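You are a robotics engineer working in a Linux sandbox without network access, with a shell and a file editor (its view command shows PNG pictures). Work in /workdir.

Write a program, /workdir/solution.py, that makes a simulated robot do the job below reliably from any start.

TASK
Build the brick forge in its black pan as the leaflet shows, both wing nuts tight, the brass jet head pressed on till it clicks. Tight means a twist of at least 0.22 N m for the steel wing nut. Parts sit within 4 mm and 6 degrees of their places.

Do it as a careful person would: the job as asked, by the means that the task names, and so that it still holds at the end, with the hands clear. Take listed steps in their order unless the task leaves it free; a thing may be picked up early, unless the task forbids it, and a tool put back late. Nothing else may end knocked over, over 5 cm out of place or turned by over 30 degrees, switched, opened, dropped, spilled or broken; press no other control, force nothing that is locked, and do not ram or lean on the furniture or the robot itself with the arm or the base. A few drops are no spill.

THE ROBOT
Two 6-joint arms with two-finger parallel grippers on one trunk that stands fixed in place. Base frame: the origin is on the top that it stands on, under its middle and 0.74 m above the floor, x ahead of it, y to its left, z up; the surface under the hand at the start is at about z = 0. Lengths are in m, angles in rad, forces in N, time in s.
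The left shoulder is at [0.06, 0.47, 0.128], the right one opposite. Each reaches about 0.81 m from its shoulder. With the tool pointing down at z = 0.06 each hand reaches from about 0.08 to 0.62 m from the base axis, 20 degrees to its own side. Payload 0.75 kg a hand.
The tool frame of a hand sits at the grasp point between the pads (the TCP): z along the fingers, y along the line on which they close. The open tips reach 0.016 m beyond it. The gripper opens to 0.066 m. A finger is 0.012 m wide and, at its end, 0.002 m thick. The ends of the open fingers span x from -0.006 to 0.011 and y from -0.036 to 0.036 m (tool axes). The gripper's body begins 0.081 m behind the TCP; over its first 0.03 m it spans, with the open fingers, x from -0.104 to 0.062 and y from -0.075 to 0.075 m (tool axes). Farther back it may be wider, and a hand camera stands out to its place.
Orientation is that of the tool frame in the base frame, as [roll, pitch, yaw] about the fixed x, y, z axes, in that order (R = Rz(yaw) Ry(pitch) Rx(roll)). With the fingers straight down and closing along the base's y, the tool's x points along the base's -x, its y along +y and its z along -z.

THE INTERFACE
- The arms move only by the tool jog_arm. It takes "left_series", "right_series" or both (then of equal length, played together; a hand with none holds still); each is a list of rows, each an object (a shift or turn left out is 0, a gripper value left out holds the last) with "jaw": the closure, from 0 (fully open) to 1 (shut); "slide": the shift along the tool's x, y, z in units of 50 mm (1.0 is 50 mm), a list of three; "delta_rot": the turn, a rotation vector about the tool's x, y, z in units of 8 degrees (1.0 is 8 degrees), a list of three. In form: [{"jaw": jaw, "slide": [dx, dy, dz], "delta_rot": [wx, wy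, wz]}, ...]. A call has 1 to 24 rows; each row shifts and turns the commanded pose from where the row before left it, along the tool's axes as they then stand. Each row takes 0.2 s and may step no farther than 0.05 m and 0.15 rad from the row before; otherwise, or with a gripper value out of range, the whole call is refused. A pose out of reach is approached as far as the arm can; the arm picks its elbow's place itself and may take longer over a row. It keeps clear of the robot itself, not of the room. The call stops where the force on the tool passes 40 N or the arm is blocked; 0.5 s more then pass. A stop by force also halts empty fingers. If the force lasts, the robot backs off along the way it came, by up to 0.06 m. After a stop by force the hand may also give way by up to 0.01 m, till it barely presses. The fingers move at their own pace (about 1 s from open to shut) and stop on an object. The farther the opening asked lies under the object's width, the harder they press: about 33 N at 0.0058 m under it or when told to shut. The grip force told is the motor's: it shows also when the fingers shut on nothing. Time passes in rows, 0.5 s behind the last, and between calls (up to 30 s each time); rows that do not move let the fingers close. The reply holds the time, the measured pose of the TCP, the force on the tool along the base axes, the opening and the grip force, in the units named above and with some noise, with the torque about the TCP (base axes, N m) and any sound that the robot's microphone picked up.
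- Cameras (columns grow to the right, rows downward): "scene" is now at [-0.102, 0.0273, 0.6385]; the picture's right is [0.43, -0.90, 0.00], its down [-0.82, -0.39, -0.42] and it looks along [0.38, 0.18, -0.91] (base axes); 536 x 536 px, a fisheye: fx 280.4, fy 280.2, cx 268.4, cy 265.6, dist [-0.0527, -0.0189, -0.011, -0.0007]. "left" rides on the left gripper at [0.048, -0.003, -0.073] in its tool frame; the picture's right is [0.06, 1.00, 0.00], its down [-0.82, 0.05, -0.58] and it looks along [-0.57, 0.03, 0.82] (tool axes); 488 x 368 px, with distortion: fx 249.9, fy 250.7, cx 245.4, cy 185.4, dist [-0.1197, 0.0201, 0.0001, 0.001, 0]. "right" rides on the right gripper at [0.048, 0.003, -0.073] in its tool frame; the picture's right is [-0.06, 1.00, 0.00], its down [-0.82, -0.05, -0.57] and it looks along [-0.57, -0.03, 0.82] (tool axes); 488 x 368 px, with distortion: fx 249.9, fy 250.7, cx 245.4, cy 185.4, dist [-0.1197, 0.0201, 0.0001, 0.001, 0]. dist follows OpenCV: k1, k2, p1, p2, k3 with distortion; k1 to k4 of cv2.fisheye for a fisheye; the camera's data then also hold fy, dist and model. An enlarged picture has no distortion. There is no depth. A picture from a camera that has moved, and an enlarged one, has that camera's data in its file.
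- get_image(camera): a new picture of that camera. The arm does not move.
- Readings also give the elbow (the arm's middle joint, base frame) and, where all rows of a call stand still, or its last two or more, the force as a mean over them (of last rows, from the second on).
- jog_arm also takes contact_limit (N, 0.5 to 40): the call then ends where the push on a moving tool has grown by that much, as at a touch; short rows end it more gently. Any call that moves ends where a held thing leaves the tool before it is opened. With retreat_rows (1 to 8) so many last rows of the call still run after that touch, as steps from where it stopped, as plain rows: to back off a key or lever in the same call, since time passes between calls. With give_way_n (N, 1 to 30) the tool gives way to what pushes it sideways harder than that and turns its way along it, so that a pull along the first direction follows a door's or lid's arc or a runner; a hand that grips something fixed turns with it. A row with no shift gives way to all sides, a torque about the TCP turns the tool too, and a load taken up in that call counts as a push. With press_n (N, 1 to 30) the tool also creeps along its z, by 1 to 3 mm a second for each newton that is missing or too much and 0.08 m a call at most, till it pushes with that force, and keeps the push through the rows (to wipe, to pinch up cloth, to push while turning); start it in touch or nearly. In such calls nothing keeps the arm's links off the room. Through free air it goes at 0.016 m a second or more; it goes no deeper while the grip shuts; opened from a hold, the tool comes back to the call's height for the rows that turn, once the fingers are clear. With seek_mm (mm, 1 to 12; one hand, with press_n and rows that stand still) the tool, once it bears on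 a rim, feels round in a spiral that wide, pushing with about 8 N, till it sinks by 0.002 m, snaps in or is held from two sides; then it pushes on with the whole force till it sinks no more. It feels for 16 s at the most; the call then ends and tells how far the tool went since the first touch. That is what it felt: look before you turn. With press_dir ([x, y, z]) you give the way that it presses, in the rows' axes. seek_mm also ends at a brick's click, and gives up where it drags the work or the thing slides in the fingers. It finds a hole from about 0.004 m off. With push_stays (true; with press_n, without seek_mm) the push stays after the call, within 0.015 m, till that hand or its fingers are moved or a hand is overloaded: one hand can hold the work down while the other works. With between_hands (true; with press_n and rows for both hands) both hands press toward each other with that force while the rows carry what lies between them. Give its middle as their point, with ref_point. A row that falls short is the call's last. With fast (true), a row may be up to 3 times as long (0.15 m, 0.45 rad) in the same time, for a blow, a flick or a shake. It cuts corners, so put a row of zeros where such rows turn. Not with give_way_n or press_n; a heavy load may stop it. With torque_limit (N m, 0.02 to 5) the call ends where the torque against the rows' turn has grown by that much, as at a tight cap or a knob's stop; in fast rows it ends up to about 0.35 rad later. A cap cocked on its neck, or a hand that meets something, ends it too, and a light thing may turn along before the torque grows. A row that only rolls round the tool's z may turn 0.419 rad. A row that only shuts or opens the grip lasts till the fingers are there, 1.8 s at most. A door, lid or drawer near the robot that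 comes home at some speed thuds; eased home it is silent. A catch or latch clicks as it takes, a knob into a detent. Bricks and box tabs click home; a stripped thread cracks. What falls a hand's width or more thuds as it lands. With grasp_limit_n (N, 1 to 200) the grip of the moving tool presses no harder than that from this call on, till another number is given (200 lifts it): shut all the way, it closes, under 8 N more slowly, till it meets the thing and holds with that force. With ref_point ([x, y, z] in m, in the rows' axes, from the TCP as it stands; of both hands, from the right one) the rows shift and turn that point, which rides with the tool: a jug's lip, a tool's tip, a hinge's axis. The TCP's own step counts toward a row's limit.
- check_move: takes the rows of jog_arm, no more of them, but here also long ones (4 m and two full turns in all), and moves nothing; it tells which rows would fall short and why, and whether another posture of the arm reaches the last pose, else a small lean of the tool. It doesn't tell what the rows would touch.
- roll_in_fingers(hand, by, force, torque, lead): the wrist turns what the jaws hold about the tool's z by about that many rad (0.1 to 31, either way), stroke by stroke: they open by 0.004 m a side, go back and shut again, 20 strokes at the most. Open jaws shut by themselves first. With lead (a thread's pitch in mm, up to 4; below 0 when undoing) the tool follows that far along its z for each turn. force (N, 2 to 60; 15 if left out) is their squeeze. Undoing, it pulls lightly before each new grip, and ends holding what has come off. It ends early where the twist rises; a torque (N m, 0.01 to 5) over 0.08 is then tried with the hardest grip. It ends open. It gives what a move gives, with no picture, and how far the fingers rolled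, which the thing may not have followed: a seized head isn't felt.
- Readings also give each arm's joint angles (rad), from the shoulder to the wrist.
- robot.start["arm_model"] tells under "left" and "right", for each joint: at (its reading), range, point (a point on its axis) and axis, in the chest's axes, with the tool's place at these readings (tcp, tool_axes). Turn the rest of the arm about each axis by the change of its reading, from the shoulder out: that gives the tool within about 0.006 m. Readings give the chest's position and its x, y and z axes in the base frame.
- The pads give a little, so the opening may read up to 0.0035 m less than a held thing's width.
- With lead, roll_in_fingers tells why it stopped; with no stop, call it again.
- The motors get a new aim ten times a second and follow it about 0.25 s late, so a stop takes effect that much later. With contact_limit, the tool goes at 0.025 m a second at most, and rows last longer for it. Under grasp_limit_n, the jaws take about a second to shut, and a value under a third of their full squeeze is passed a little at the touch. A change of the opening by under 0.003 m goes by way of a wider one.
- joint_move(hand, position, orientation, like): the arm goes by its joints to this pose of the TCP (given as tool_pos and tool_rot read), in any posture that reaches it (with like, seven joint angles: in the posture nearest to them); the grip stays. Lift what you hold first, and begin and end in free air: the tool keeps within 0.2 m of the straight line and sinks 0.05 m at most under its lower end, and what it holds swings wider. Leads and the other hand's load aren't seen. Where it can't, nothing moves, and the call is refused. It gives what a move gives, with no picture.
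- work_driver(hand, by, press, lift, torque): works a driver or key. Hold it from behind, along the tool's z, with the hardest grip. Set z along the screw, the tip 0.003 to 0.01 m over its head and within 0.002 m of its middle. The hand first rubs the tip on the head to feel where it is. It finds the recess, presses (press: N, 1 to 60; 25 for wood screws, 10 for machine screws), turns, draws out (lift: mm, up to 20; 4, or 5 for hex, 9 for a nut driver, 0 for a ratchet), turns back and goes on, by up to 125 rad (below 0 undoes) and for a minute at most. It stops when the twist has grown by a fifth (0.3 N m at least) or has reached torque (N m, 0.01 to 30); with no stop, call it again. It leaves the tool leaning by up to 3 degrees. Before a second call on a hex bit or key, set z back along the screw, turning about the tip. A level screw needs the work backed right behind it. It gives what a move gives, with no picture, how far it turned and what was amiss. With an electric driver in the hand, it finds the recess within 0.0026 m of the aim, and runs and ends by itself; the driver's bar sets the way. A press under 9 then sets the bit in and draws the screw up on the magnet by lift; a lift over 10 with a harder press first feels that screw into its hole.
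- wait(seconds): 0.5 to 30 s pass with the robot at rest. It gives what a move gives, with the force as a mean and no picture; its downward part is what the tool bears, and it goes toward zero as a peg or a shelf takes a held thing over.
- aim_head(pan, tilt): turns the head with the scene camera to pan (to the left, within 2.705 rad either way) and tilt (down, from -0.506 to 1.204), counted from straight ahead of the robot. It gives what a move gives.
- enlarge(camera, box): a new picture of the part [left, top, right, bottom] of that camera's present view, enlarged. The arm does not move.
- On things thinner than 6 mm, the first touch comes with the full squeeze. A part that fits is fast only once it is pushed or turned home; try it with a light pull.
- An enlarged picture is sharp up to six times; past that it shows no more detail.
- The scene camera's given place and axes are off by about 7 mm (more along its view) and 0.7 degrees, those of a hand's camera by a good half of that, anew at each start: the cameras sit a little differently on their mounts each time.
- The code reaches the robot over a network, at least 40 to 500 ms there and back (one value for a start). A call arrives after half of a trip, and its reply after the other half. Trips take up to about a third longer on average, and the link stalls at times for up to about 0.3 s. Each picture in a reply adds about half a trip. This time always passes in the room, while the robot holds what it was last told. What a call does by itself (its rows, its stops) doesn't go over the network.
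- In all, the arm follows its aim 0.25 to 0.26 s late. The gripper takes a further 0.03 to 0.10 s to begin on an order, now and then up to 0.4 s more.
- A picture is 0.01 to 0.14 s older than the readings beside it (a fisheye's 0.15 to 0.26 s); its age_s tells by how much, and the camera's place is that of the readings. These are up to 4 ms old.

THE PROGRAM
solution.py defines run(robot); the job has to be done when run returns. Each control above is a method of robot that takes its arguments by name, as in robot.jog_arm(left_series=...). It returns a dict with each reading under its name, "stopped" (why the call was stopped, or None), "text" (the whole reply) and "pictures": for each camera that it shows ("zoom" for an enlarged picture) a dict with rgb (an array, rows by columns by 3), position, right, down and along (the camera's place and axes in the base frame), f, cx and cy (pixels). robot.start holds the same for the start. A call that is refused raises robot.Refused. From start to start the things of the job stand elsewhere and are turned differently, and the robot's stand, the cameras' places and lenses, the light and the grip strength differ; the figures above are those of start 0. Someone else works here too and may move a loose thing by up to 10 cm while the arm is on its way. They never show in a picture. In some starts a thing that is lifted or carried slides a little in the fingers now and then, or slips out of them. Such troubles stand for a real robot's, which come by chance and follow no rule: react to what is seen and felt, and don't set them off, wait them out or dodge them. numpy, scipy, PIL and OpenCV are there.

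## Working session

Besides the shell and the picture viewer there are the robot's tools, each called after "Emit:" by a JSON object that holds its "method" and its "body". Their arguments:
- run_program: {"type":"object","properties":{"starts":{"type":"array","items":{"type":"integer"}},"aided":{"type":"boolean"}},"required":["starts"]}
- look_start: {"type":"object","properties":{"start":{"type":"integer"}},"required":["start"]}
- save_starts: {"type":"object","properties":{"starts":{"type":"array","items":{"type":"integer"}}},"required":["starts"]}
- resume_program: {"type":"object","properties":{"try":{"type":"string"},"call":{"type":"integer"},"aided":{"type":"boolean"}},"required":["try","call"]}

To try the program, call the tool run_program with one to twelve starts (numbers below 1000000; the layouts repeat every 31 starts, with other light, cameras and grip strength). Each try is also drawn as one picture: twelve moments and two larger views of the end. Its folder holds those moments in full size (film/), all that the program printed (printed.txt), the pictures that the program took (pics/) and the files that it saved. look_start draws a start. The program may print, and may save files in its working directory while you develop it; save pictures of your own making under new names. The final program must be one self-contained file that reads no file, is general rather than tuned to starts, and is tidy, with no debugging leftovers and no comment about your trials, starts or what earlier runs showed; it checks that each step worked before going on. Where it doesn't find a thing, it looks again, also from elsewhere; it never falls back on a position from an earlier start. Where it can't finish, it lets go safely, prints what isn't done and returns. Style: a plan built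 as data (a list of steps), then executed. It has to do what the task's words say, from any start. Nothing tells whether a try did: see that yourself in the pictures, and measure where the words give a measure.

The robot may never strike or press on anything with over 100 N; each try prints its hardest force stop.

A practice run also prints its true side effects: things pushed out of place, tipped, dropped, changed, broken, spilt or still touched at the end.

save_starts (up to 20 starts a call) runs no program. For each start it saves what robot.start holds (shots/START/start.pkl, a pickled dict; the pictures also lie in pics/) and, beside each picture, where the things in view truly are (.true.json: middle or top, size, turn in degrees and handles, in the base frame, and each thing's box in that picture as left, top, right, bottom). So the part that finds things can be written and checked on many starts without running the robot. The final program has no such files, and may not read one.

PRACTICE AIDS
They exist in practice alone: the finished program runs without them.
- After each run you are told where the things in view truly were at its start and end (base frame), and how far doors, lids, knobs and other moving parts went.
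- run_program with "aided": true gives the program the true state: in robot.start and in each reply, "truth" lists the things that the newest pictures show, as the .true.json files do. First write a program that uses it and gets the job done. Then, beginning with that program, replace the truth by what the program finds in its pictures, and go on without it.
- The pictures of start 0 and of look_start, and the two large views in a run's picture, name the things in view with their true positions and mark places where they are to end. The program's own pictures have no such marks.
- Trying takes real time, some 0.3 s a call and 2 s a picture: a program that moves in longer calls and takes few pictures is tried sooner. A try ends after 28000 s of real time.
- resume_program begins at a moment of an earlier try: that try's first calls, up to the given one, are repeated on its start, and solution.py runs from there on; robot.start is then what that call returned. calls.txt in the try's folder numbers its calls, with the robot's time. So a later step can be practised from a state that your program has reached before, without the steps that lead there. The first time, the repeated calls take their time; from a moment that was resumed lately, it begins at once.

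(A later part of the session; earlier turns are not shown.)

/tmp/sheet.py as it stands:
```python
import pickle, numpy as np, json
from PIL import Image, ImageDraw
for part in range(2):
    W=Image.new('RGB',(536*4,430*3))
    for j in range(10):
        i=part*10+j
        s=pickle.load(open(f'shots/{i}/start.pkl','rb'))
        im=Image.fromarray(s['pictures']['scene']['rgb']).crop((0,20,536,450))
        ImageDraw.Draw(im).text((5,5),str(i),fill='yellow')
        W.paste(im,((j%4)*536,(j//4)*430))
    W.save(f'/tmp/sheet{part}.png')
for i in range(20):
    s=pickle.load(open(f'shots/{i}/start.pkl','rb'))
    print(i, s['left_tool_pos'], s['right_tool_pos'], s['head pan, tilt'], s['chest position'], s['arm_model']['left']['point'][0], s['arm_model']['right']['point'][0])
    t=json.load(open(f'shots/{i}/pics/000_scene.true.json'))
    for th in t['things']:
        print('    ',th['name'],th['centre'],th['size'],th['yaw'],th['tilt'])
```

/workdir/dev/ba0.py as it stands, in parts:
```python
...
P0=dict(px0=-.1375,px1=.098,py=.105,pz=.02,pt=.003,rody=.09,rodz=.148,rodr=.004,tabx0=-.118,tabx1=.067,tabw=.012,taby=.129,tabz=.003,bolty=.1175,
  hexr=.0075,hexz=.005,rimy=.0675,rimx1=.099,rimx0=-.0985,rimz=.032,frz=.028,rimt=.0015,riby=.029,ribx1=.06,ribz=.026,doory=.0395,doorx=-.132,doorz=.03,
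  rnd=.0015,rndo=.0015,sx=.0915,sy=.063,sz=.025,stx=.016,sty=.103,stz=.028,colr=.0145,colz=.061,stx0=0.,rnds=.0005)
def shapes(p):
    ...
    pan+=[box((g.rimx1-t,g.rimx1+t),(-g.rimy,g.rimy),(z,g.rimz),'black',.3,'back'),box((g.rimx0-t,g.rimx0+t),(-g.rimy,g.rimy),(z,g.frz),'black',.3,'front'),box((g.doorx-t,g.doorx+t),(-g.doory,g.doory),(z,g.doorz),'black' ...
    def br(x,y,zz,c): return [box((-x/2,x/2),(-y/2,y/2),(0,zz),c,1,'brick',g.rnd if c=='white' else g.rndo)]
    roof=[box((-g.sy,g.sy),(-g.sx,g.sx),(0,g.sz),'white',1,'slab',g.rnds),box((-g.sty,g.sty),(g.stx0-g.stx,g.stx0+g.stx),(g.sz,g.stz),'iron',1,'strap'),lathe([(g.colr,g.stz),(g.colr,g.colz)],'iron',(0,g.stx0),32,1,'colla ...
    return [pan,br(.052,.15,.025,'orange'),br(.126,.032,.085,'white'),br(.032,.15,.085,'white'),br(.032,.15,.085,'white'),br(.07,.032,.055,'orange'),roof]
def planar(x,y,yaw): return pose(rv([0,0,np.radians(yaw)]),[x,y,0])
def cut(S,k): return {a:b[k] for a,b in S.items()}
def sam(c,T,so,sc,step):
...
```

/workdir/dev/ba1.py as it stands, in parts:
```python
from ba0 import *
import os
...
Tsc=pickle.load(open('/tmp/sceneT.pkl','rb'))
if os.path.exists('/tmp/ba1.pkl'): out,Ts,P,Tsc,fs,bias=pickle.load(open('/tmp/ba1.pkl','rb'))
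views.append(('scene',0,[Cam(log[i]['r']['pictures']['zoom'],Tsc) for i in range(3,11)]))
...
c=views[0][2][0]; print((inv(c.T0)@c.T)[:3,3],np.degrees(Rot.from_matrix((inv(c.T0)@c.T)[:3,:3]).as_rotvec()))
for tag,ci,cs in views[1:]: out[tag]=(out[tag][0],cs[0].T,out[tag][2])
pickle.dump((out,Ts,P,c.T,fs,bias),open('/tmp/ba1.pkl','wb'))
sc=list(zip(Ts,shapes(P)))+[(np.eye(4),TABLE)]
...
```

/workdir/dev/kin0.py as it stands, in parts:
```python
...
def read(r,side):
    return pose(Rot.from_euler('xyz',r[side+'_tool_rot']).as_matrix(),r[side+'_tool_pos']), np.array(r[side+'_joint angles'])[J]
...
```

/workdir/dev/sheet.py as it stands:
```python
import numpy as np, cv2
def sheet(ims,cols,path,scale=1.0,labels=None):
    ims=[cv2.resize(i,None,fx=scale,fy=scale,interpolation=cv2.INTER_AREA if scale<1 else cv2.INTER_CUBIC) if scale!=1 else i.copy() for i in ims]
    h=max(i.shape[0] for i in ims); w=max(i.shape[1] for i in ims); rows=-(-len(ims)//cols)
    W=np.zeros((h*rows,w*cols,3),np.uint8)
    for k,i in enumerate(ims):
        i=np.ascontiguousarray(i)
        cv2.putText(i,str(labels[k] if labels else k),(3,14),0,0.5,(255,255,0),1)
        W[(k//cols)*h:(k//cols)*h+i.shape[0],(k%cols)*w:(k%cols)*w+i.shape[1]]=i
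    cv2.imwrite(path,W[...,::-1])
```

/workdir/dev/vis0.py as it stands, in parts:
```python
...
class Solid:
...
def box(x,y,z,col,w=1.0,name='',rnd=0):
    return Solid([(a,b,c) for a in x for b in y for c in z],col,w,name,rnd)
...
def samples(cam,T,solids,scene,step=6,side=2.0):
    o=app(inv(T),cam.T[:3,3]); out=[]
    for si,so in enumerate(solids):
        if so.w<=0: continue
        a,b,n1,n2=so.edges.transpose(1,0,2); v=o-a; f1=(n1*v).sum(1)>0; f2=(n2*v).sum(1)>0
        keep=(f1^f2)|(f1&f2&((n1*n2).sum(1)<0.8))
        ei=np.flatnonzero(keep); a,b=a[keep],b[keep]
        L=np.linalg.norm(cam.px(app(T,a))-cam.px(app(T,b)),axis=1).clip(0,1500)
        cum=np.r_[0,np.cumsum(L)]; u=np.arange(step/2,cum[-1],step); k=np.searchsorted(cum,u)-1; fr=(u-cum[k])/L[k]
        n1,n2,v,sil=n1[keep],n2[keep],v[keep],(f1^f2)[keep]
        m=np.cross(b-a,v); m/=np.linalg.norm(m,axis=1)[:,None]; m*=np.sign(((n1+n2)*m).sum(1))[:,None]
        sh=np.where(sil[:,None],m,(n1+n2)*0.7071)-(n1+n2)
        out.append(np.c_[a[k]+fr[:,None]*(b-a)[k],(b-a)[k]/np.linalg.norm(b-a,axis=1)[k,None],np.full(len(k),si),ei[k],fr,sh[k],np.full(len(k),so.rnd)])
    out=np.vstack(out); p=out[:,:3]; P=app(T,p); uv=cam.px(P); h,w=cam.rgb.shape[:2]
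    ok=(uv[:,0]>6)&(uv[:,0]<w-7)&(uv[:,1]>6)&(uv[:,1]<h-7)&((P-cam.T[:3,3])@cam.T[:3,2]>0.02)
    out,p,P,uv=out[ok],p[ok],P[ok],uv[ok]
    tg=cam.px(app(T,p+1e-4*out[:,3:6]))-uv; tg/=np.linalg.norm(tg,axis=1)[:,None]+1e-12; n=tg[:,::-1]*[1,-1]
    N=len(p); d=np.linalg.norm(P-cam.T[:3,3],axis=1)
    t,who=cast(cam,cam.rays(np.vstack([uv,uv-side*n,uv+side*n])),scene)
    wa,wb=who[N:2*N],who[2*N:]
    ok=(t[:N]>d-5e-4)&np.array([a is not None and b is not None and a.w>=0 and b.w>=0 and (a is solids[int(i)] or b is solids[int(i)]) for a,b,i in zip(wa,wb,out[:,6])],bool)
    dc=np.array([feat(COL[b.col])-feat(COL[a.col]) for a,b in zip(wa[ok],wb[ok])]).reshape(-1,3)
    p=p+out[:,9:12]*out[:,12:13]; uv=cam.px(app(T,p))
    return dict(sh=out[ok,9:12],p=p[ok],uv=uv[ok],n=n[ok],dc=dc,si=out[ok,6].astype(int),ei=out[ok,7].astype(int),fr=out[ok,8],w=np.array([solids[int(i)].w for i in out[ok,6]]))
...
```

View /tmp/a.png

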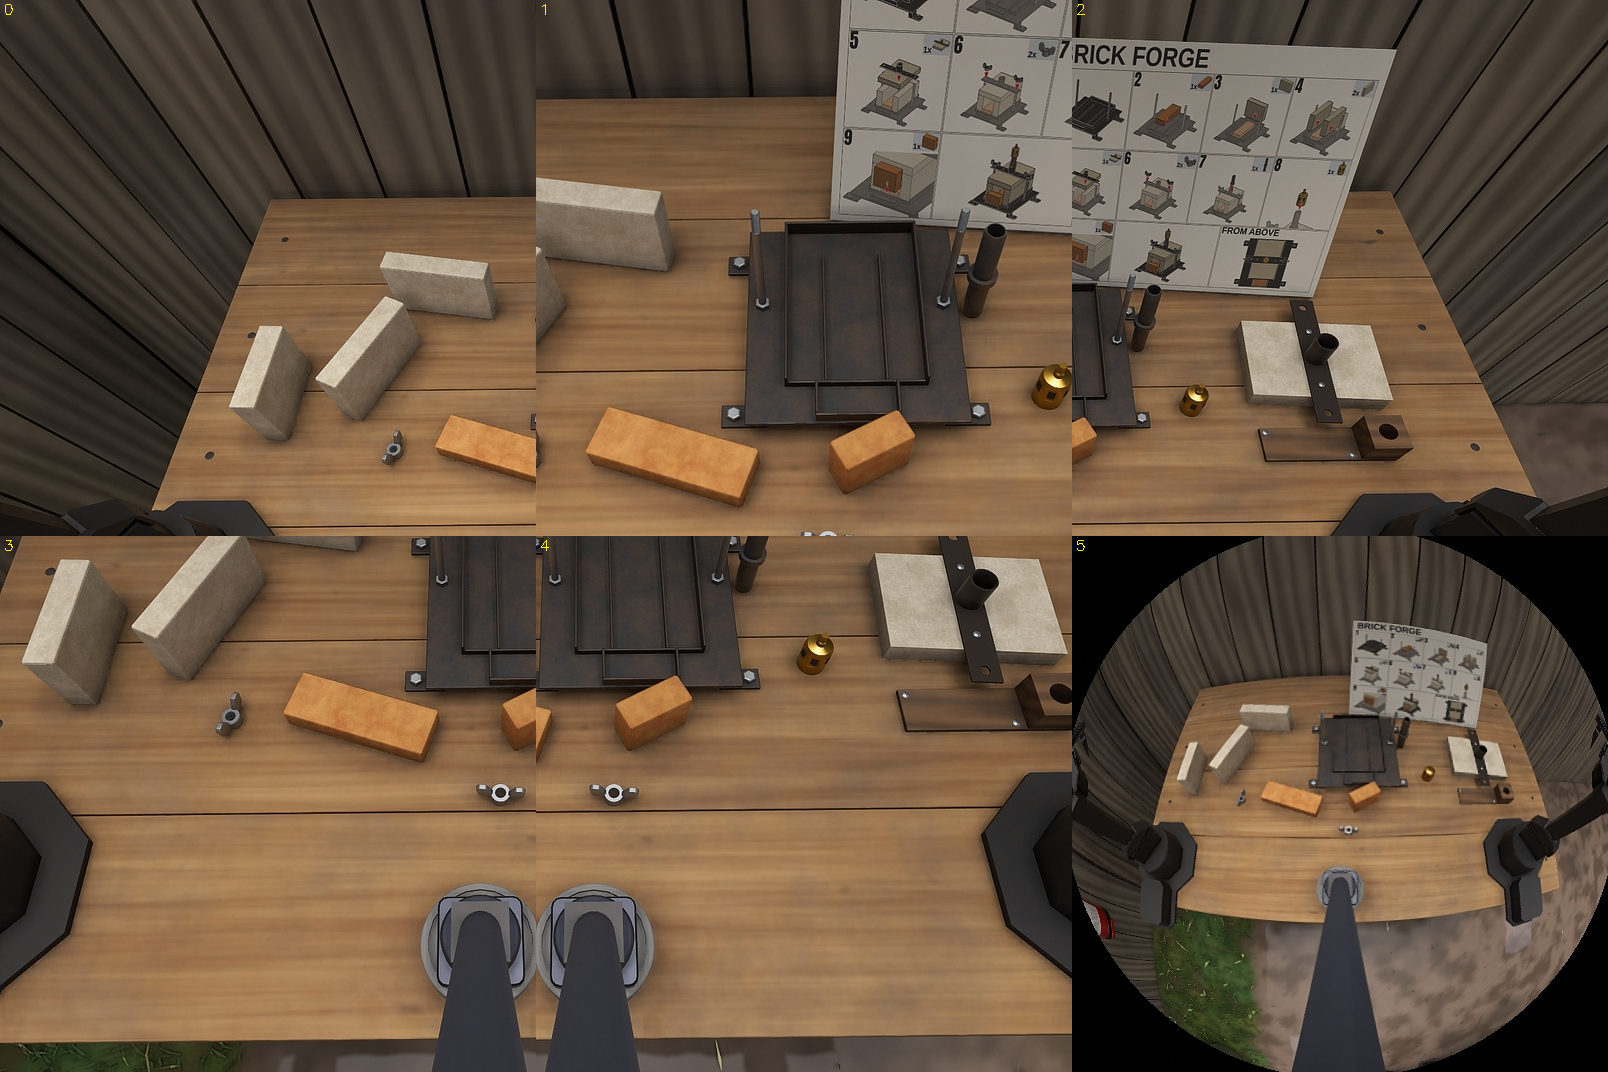

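View /tmp/b.png

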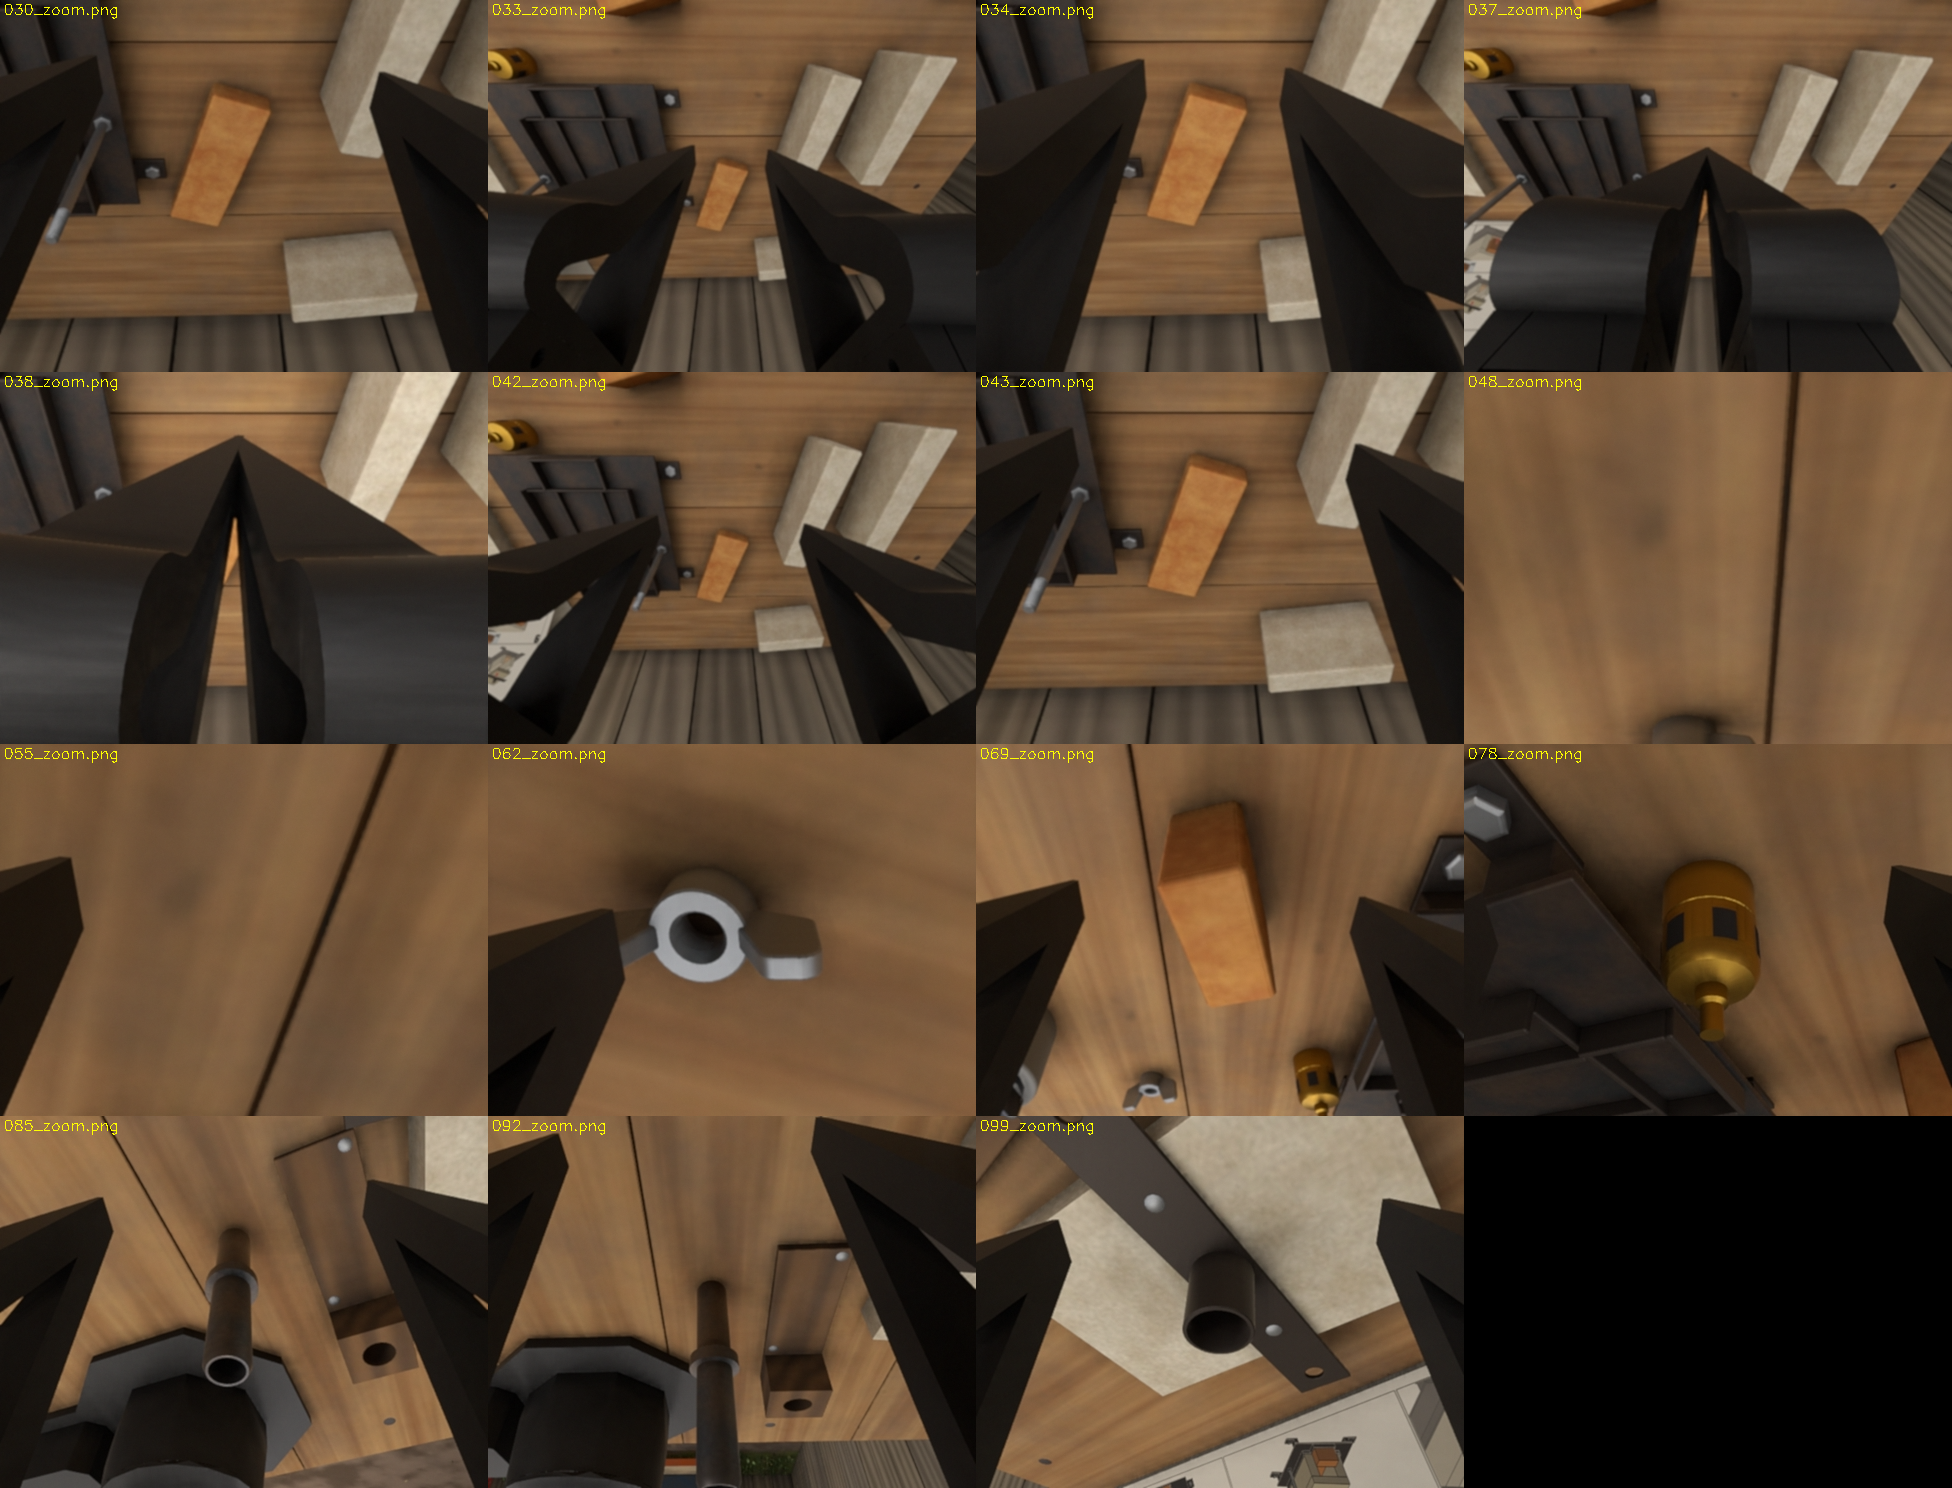

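```bash
cd /workdir/dev; python3 - <<'E'
import cv2,numpy as np
from sheet import *
a=cv2.imread('../runs/007_start32/pics/007_zoom.png')[...,::-1]; b=cv2.imread('../runs/007_start32/pics/006_zoom.png')[...,::-1]; c=cv2.imread('../runs/007_start32/pics/008_zoom.png')[...,::-1]
d=cv2.imread('../runs/006_start0/pics/069_zoom.png')[...,::-1]
sheet([a[390:520,110:240],a[390:520,270:400],b[315:445,215:345],b[290:420,305:435],c[295:425,210:340],d[40:170,160:290]],3,'/tmp/a.png',4)
E
```

```text
(no output)
```

View /tmp/a.png

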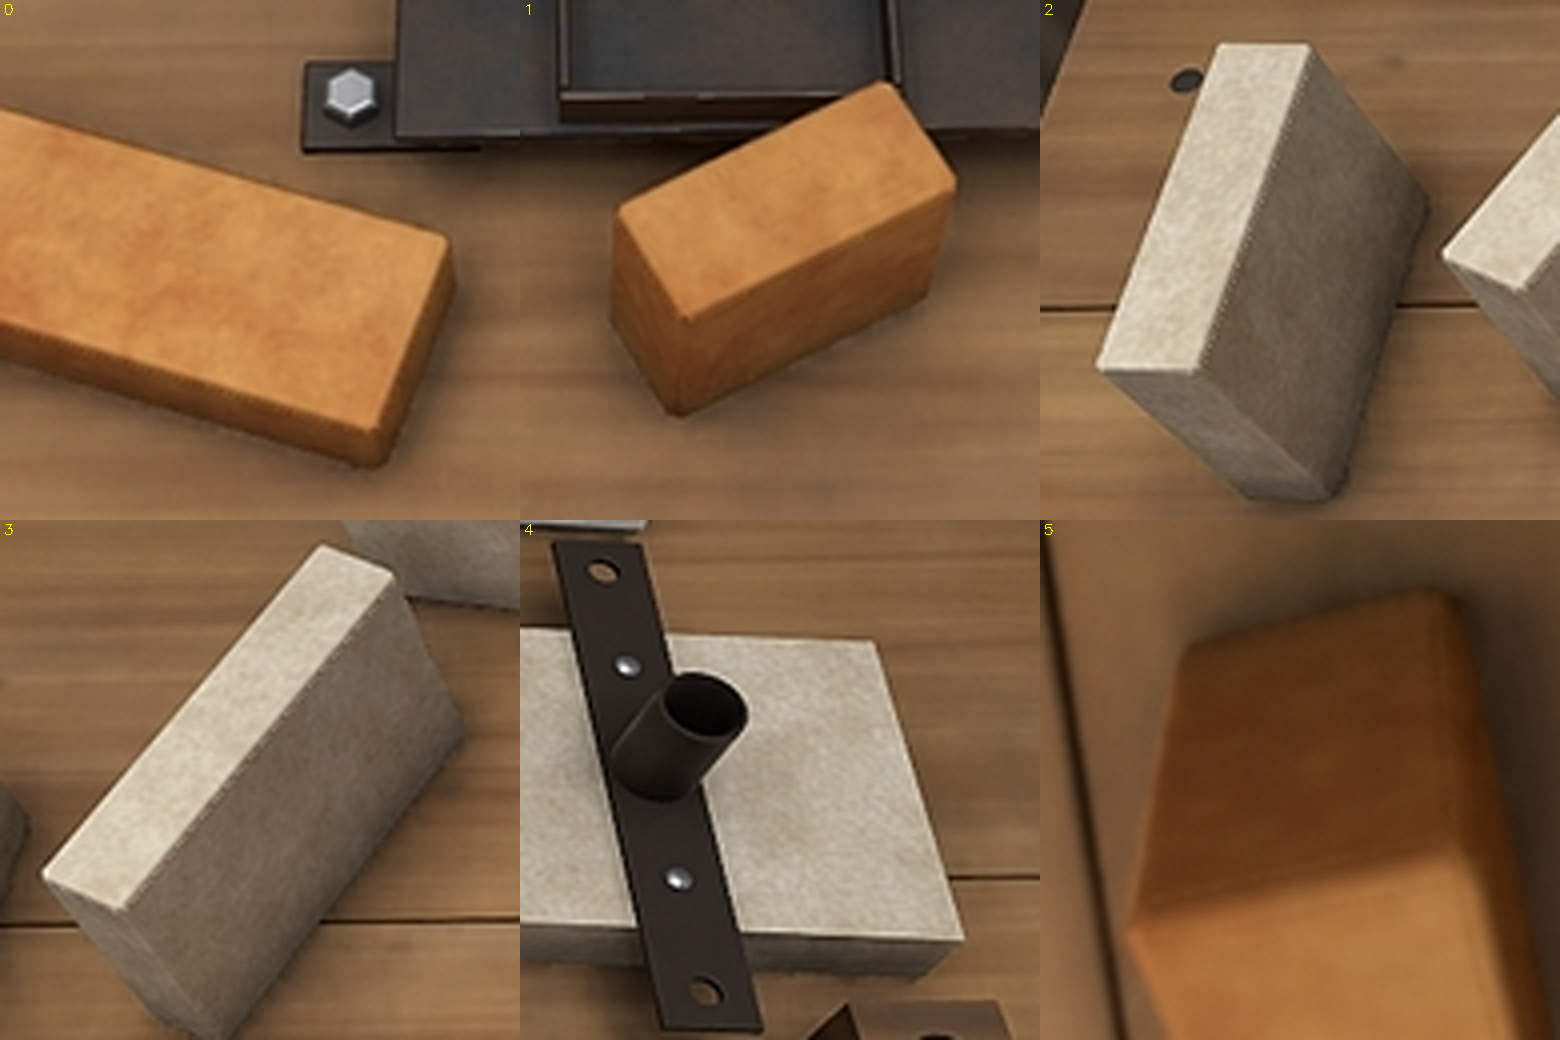

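```bash
cd /workdir/dev; export OMP_NUM_THREADS=1; cp ba0.py ba0b.py; python3 - <<'E'
s=open('ba0b.py').read()
s=s.replace("rnds=.0005)","rnds=.0005,ch=.002,cv=.006,cho=.001,cvo=.002,chd=.001,cvd=.002,dw=0.,dh=0.,dl=0.,dwo=0.,dho=0.,dlo=0.)")
s=s.replace("""    def br(x,y,zz,c): return [box((-x/2,x/2),(-y/2,y/2),(0,zz),c,1,'brick',g.rnd if c=='white' else g.rndo)]""",
"""    def br(x,y,zz,c):
        ch,cv=(g.ch,g.cv) if c=='white' else (g.cho,g.cvo) if zz<.03 else (g.chd,g.cvd)
        dw,dh,dl=(g.dw,g.dh,g.dl) if c=='white' else (g.dwo,g.dho,g.dlo)
        x,y=(x+dw,y+dl) if x<y else (x+dl,y+dw); zz+=dh
        return [Solid([(a*(x/2-i),b*(y/2-i),z) for i,z in ((max(ch,2e-4),0),(0,max(cv,5e-4)),(0,zz)) for a in (-1,1) for b in (-1,1)],c,1,'brick',g.rnd if c=='white' else g.rndo)]""")
open('ba0b.py','w').write(s)
s=open('ba1.py').read().replace('from ba0 ','from ba0b ').replace("pickle.load(open('/tmp/ba1.pkl','rb'))","pickle.load(open('/tmp/ba1.pkl','rb')); P={**P0,**P}; P['rnd']=P['rndo']=.002").replace("pickle.dump((out,Ts,P,c.T,fs,bias),open('/tmp/ba1.pkl','wb'))","pickle.dump((out,Ts,P,c.T,fs,bias),open('ba2.pkl','wb'))")
s=s.replace("fixed={","fixed={'dw','dh','dl','dwo','dho','dlo',")
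open('ba2.py','w').write(s)
s=open('vis0.py').read()
s=s.replace("sh=np.where(sil[:,None],m,(n1+n2)*0.7071)-(n1+n2)","b_=(n1+n2)/(1+(n1*n2).sum(1))[:,None]; sh=np.where(sil[:,None],m,b_/np.linalg.norm(b_,axis=1)[:,None])-b_")
open('vis0.py','w').write(s)
E
time python3 ba2.py "[3,3,2.5,2,2,2]"
```

```text
3 [np.float64(0.39), np.float64(0.532), np.float64(0.323)] [ 0.0171  0.0032 -0.0006] [-0.2  -0.22 -0.18]
3 [np.float64(0.318), np.float64(0.425), np.float64(0.316)] [ 0.0173  0.003  -0.0007] [-0.21 -0.24 -0.19]
2.5 [np.float64(0.298), np.float64(0.389), np.float64(0.309)] [ 0.0164  0.003  -0.0009] [-0.23 -0.26 -0.2 ]
2 [np.float64(0.268), np.float64(0.366), np.float64(0.297)] [ 0.0154  0.003  -0.0007] [-0.25 -0.28 -0.23]
2 [np.float64(0.268), np.float64(0.357), np.float64(0.285)] [ 0.0146  0.003  -0.0006] [-0.26 -0.3  -0.24]
2 [np.float64(0.265), np.float64(0.348), np.float64(0.275)] [ 0.0137  0.003  -0.0005] [-0.27 -0.31 -0.26]
{'px0': -134.6, 'px1': 97.06, 'py': 103.94, 'pz': 27.86, 'pt': 3.0, 'rody': 89.08, 'rodz': 151.49, 'rodr': 3.81, 'tabx0': -111.22, 'tabx1': 73.85, 'tabw': 12.17, 'taby': 128.13, 'tabz': 2.75, 'bolty': 116.27, 'hexr': 6.84, 'hexz': 5.7, 'rimy': 65.9, 'rimx1': 94.5, 'rimx0': -93.95, 'rimz': 43.24, 'frz': 35.35, 'rimt': 1.5, 'riby': 29.09, 'ribx1': 58.65, 'ribz': 30.28, 'doory': 38.1, 'doorx': -129.93, 'doorz': 37.35, 'rnd': 3.2, 'rndo': 3.37, 'sx': 91.5, 'sy': 63.0, 'sz': 25.0, 'stx': 16.27, 'sty': 103.0, 'stz': 25.4, 'colr': 14.07, 'colz': 61.0, 'stx0': 0.17, 'rnds': 1.56, 'ch': 1.35, 'cv': 5.19, 'cho': 1.62, 'cvo': 2.92, 'chd': 1.05, 'cvd': 4.01, 'dw': -0.0, 'dh': 0.0, 'dl': -0.0, 'dwo': 0.0, 'dho': -0.0, 'dlo': -0.0}
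[0.3865 0.    ] 0.0
[0.4431 0.1782] 70.97
[0.5796 0.3151] -82.86
[0.3075 0.299 ] -100.59
[0.291 0.393] -93.49
[0.165  0.1087] 103.18
[ 0.3548 -0.26  ] 172.75
[ 0.00279151  0.00519733 -0.01959612] [-0.46326147  0.05936395  0.22625862]
real	1m29.439s
user	1m20.686s
sys	0m1.787s
```

```bash
cd /workdir/dev; export OMP_NUM_THREADS=1; sed -e "s/fixed={'dw','dh','dl','dwo','dho','dlo','sx','sy','sz','sty','colz',/fixed={/" -e "s#/tmp/ba1.pkl#ba2.pkl#g" -e "s/; P\['rnd'\]=P\['rndo'\]=.002//" -e "s/open('ba2.pkl','wb')/open('ba3.pkl','wb')/" ba2.py > ba3.py; time python3 ba3.py "[2.5,2.5,2,2,2,2,2,2]"
```

```text
2.5 [np.float64(0.266), np.float64(0.356), np.float64(0.28)] [0.0136 0.0023 0.0005] [-0.28 -0.37 -0.32]
2.5 [np.float64(0.267), np.float64(0.342), np.float64(0.275)] [0.0121 0.0018 0.0011] [-0.27 -0.4  -0.34]
2 [np.float64(0.261), np.float64(0.333), np.float64(0.282)] [0.0106 0.0015 0.0013] [-0.26 -0.42 -0.36]
2 [np.float64(0.258), np.float64(0.329), np.float64(0.28)] [0.0095 0.0014 0.0015] [-0.24 -0.43 -0.37]
2 [np.float64(0.255), np.float64(0.325), np.float64(0.282)] [0.008  0.0012 0.0015] [-0.23 -0.44 -0.38]
2 [np.float64(0.252), np.float64(0.324), np.float64(0.282)] [0.0068 0.001  0.0015] [-0.23 -0.45 -0.4 ]
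2 [np.float64(0.254), np.float64(0.321), np.float64(0.286)] [0.0051 0.0009 0.0018] [-0.22 -0.46 -0.41]
2 [np.float64(0.264), np.float64(0.322), np.float64(0.277)] [0.0045 0.0009 0.0019] [-0.21 -0.46 -0.42]
{'px0': -134.61, 'px1': 97.02, 'py': 103.94, 'pz': 26.77, 'pt': 3.0, 'rody': 89.01, 'rodz': 150.32, 'rodr': 3.78, 'tabx0': -111.36, 'tabx1': 73.61, 'tabw': 12.57, 'taby': 128.27, 'tabz': 1.1, 'bolty': 116.28, 'hexr': 6.74, 'hexz': 6.38, 'rimy': 65.89, 'rimx1': 94.4, 'rimx0': -94.05, 'rimz': 42.14, 'frz': 34.47, 'rimt': 1.5, 'riby': 28.88, 'ribx1': 58.81, 'ribz': 28.36, 'doory': 38.0, 'doorx': -130.5, 'doorz': 37.56, 'rnd': 1.84, 'rndo': 1.42, 'sx': 91.41, 'sy': 62.49, 'sz': 23.44, 'stx': 16.41, 'sty': 103.97, 'stz': 23.83, 'colr': 14.2, 'colz': 59.32, 'stx0': 0.21, 'rnds': -0.71, 'ch': 0.53, 'cv': 2.27, 'cho': 1.14, 'cvo': 1.47, 'chd': 0.57, 'cvd': 1.5, 'dw': -0.8, 'dh': -1.47, 'dl': -1.02, 'dwo': -0.86, 'dho': -2.1, 'dlo': -1.08}
[3.866e-01 2.000e-04] -0.01
[0.4431 0.1784] 71.01
[0.5793 0.315 ] -82.85
[0.3076 0.2991] -100.6
[0.291  0.3928] -93.49
[0.1652 0.1087] 103.16
[ 0.3547 -0.26  ] 172.71
[ 0.00177381  0.00393844 -0.01204926] [-0.59234865  0.11999892  0.23886745]
real	1m51.681s
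user	1m44.964s
sys	0m1.665s
```

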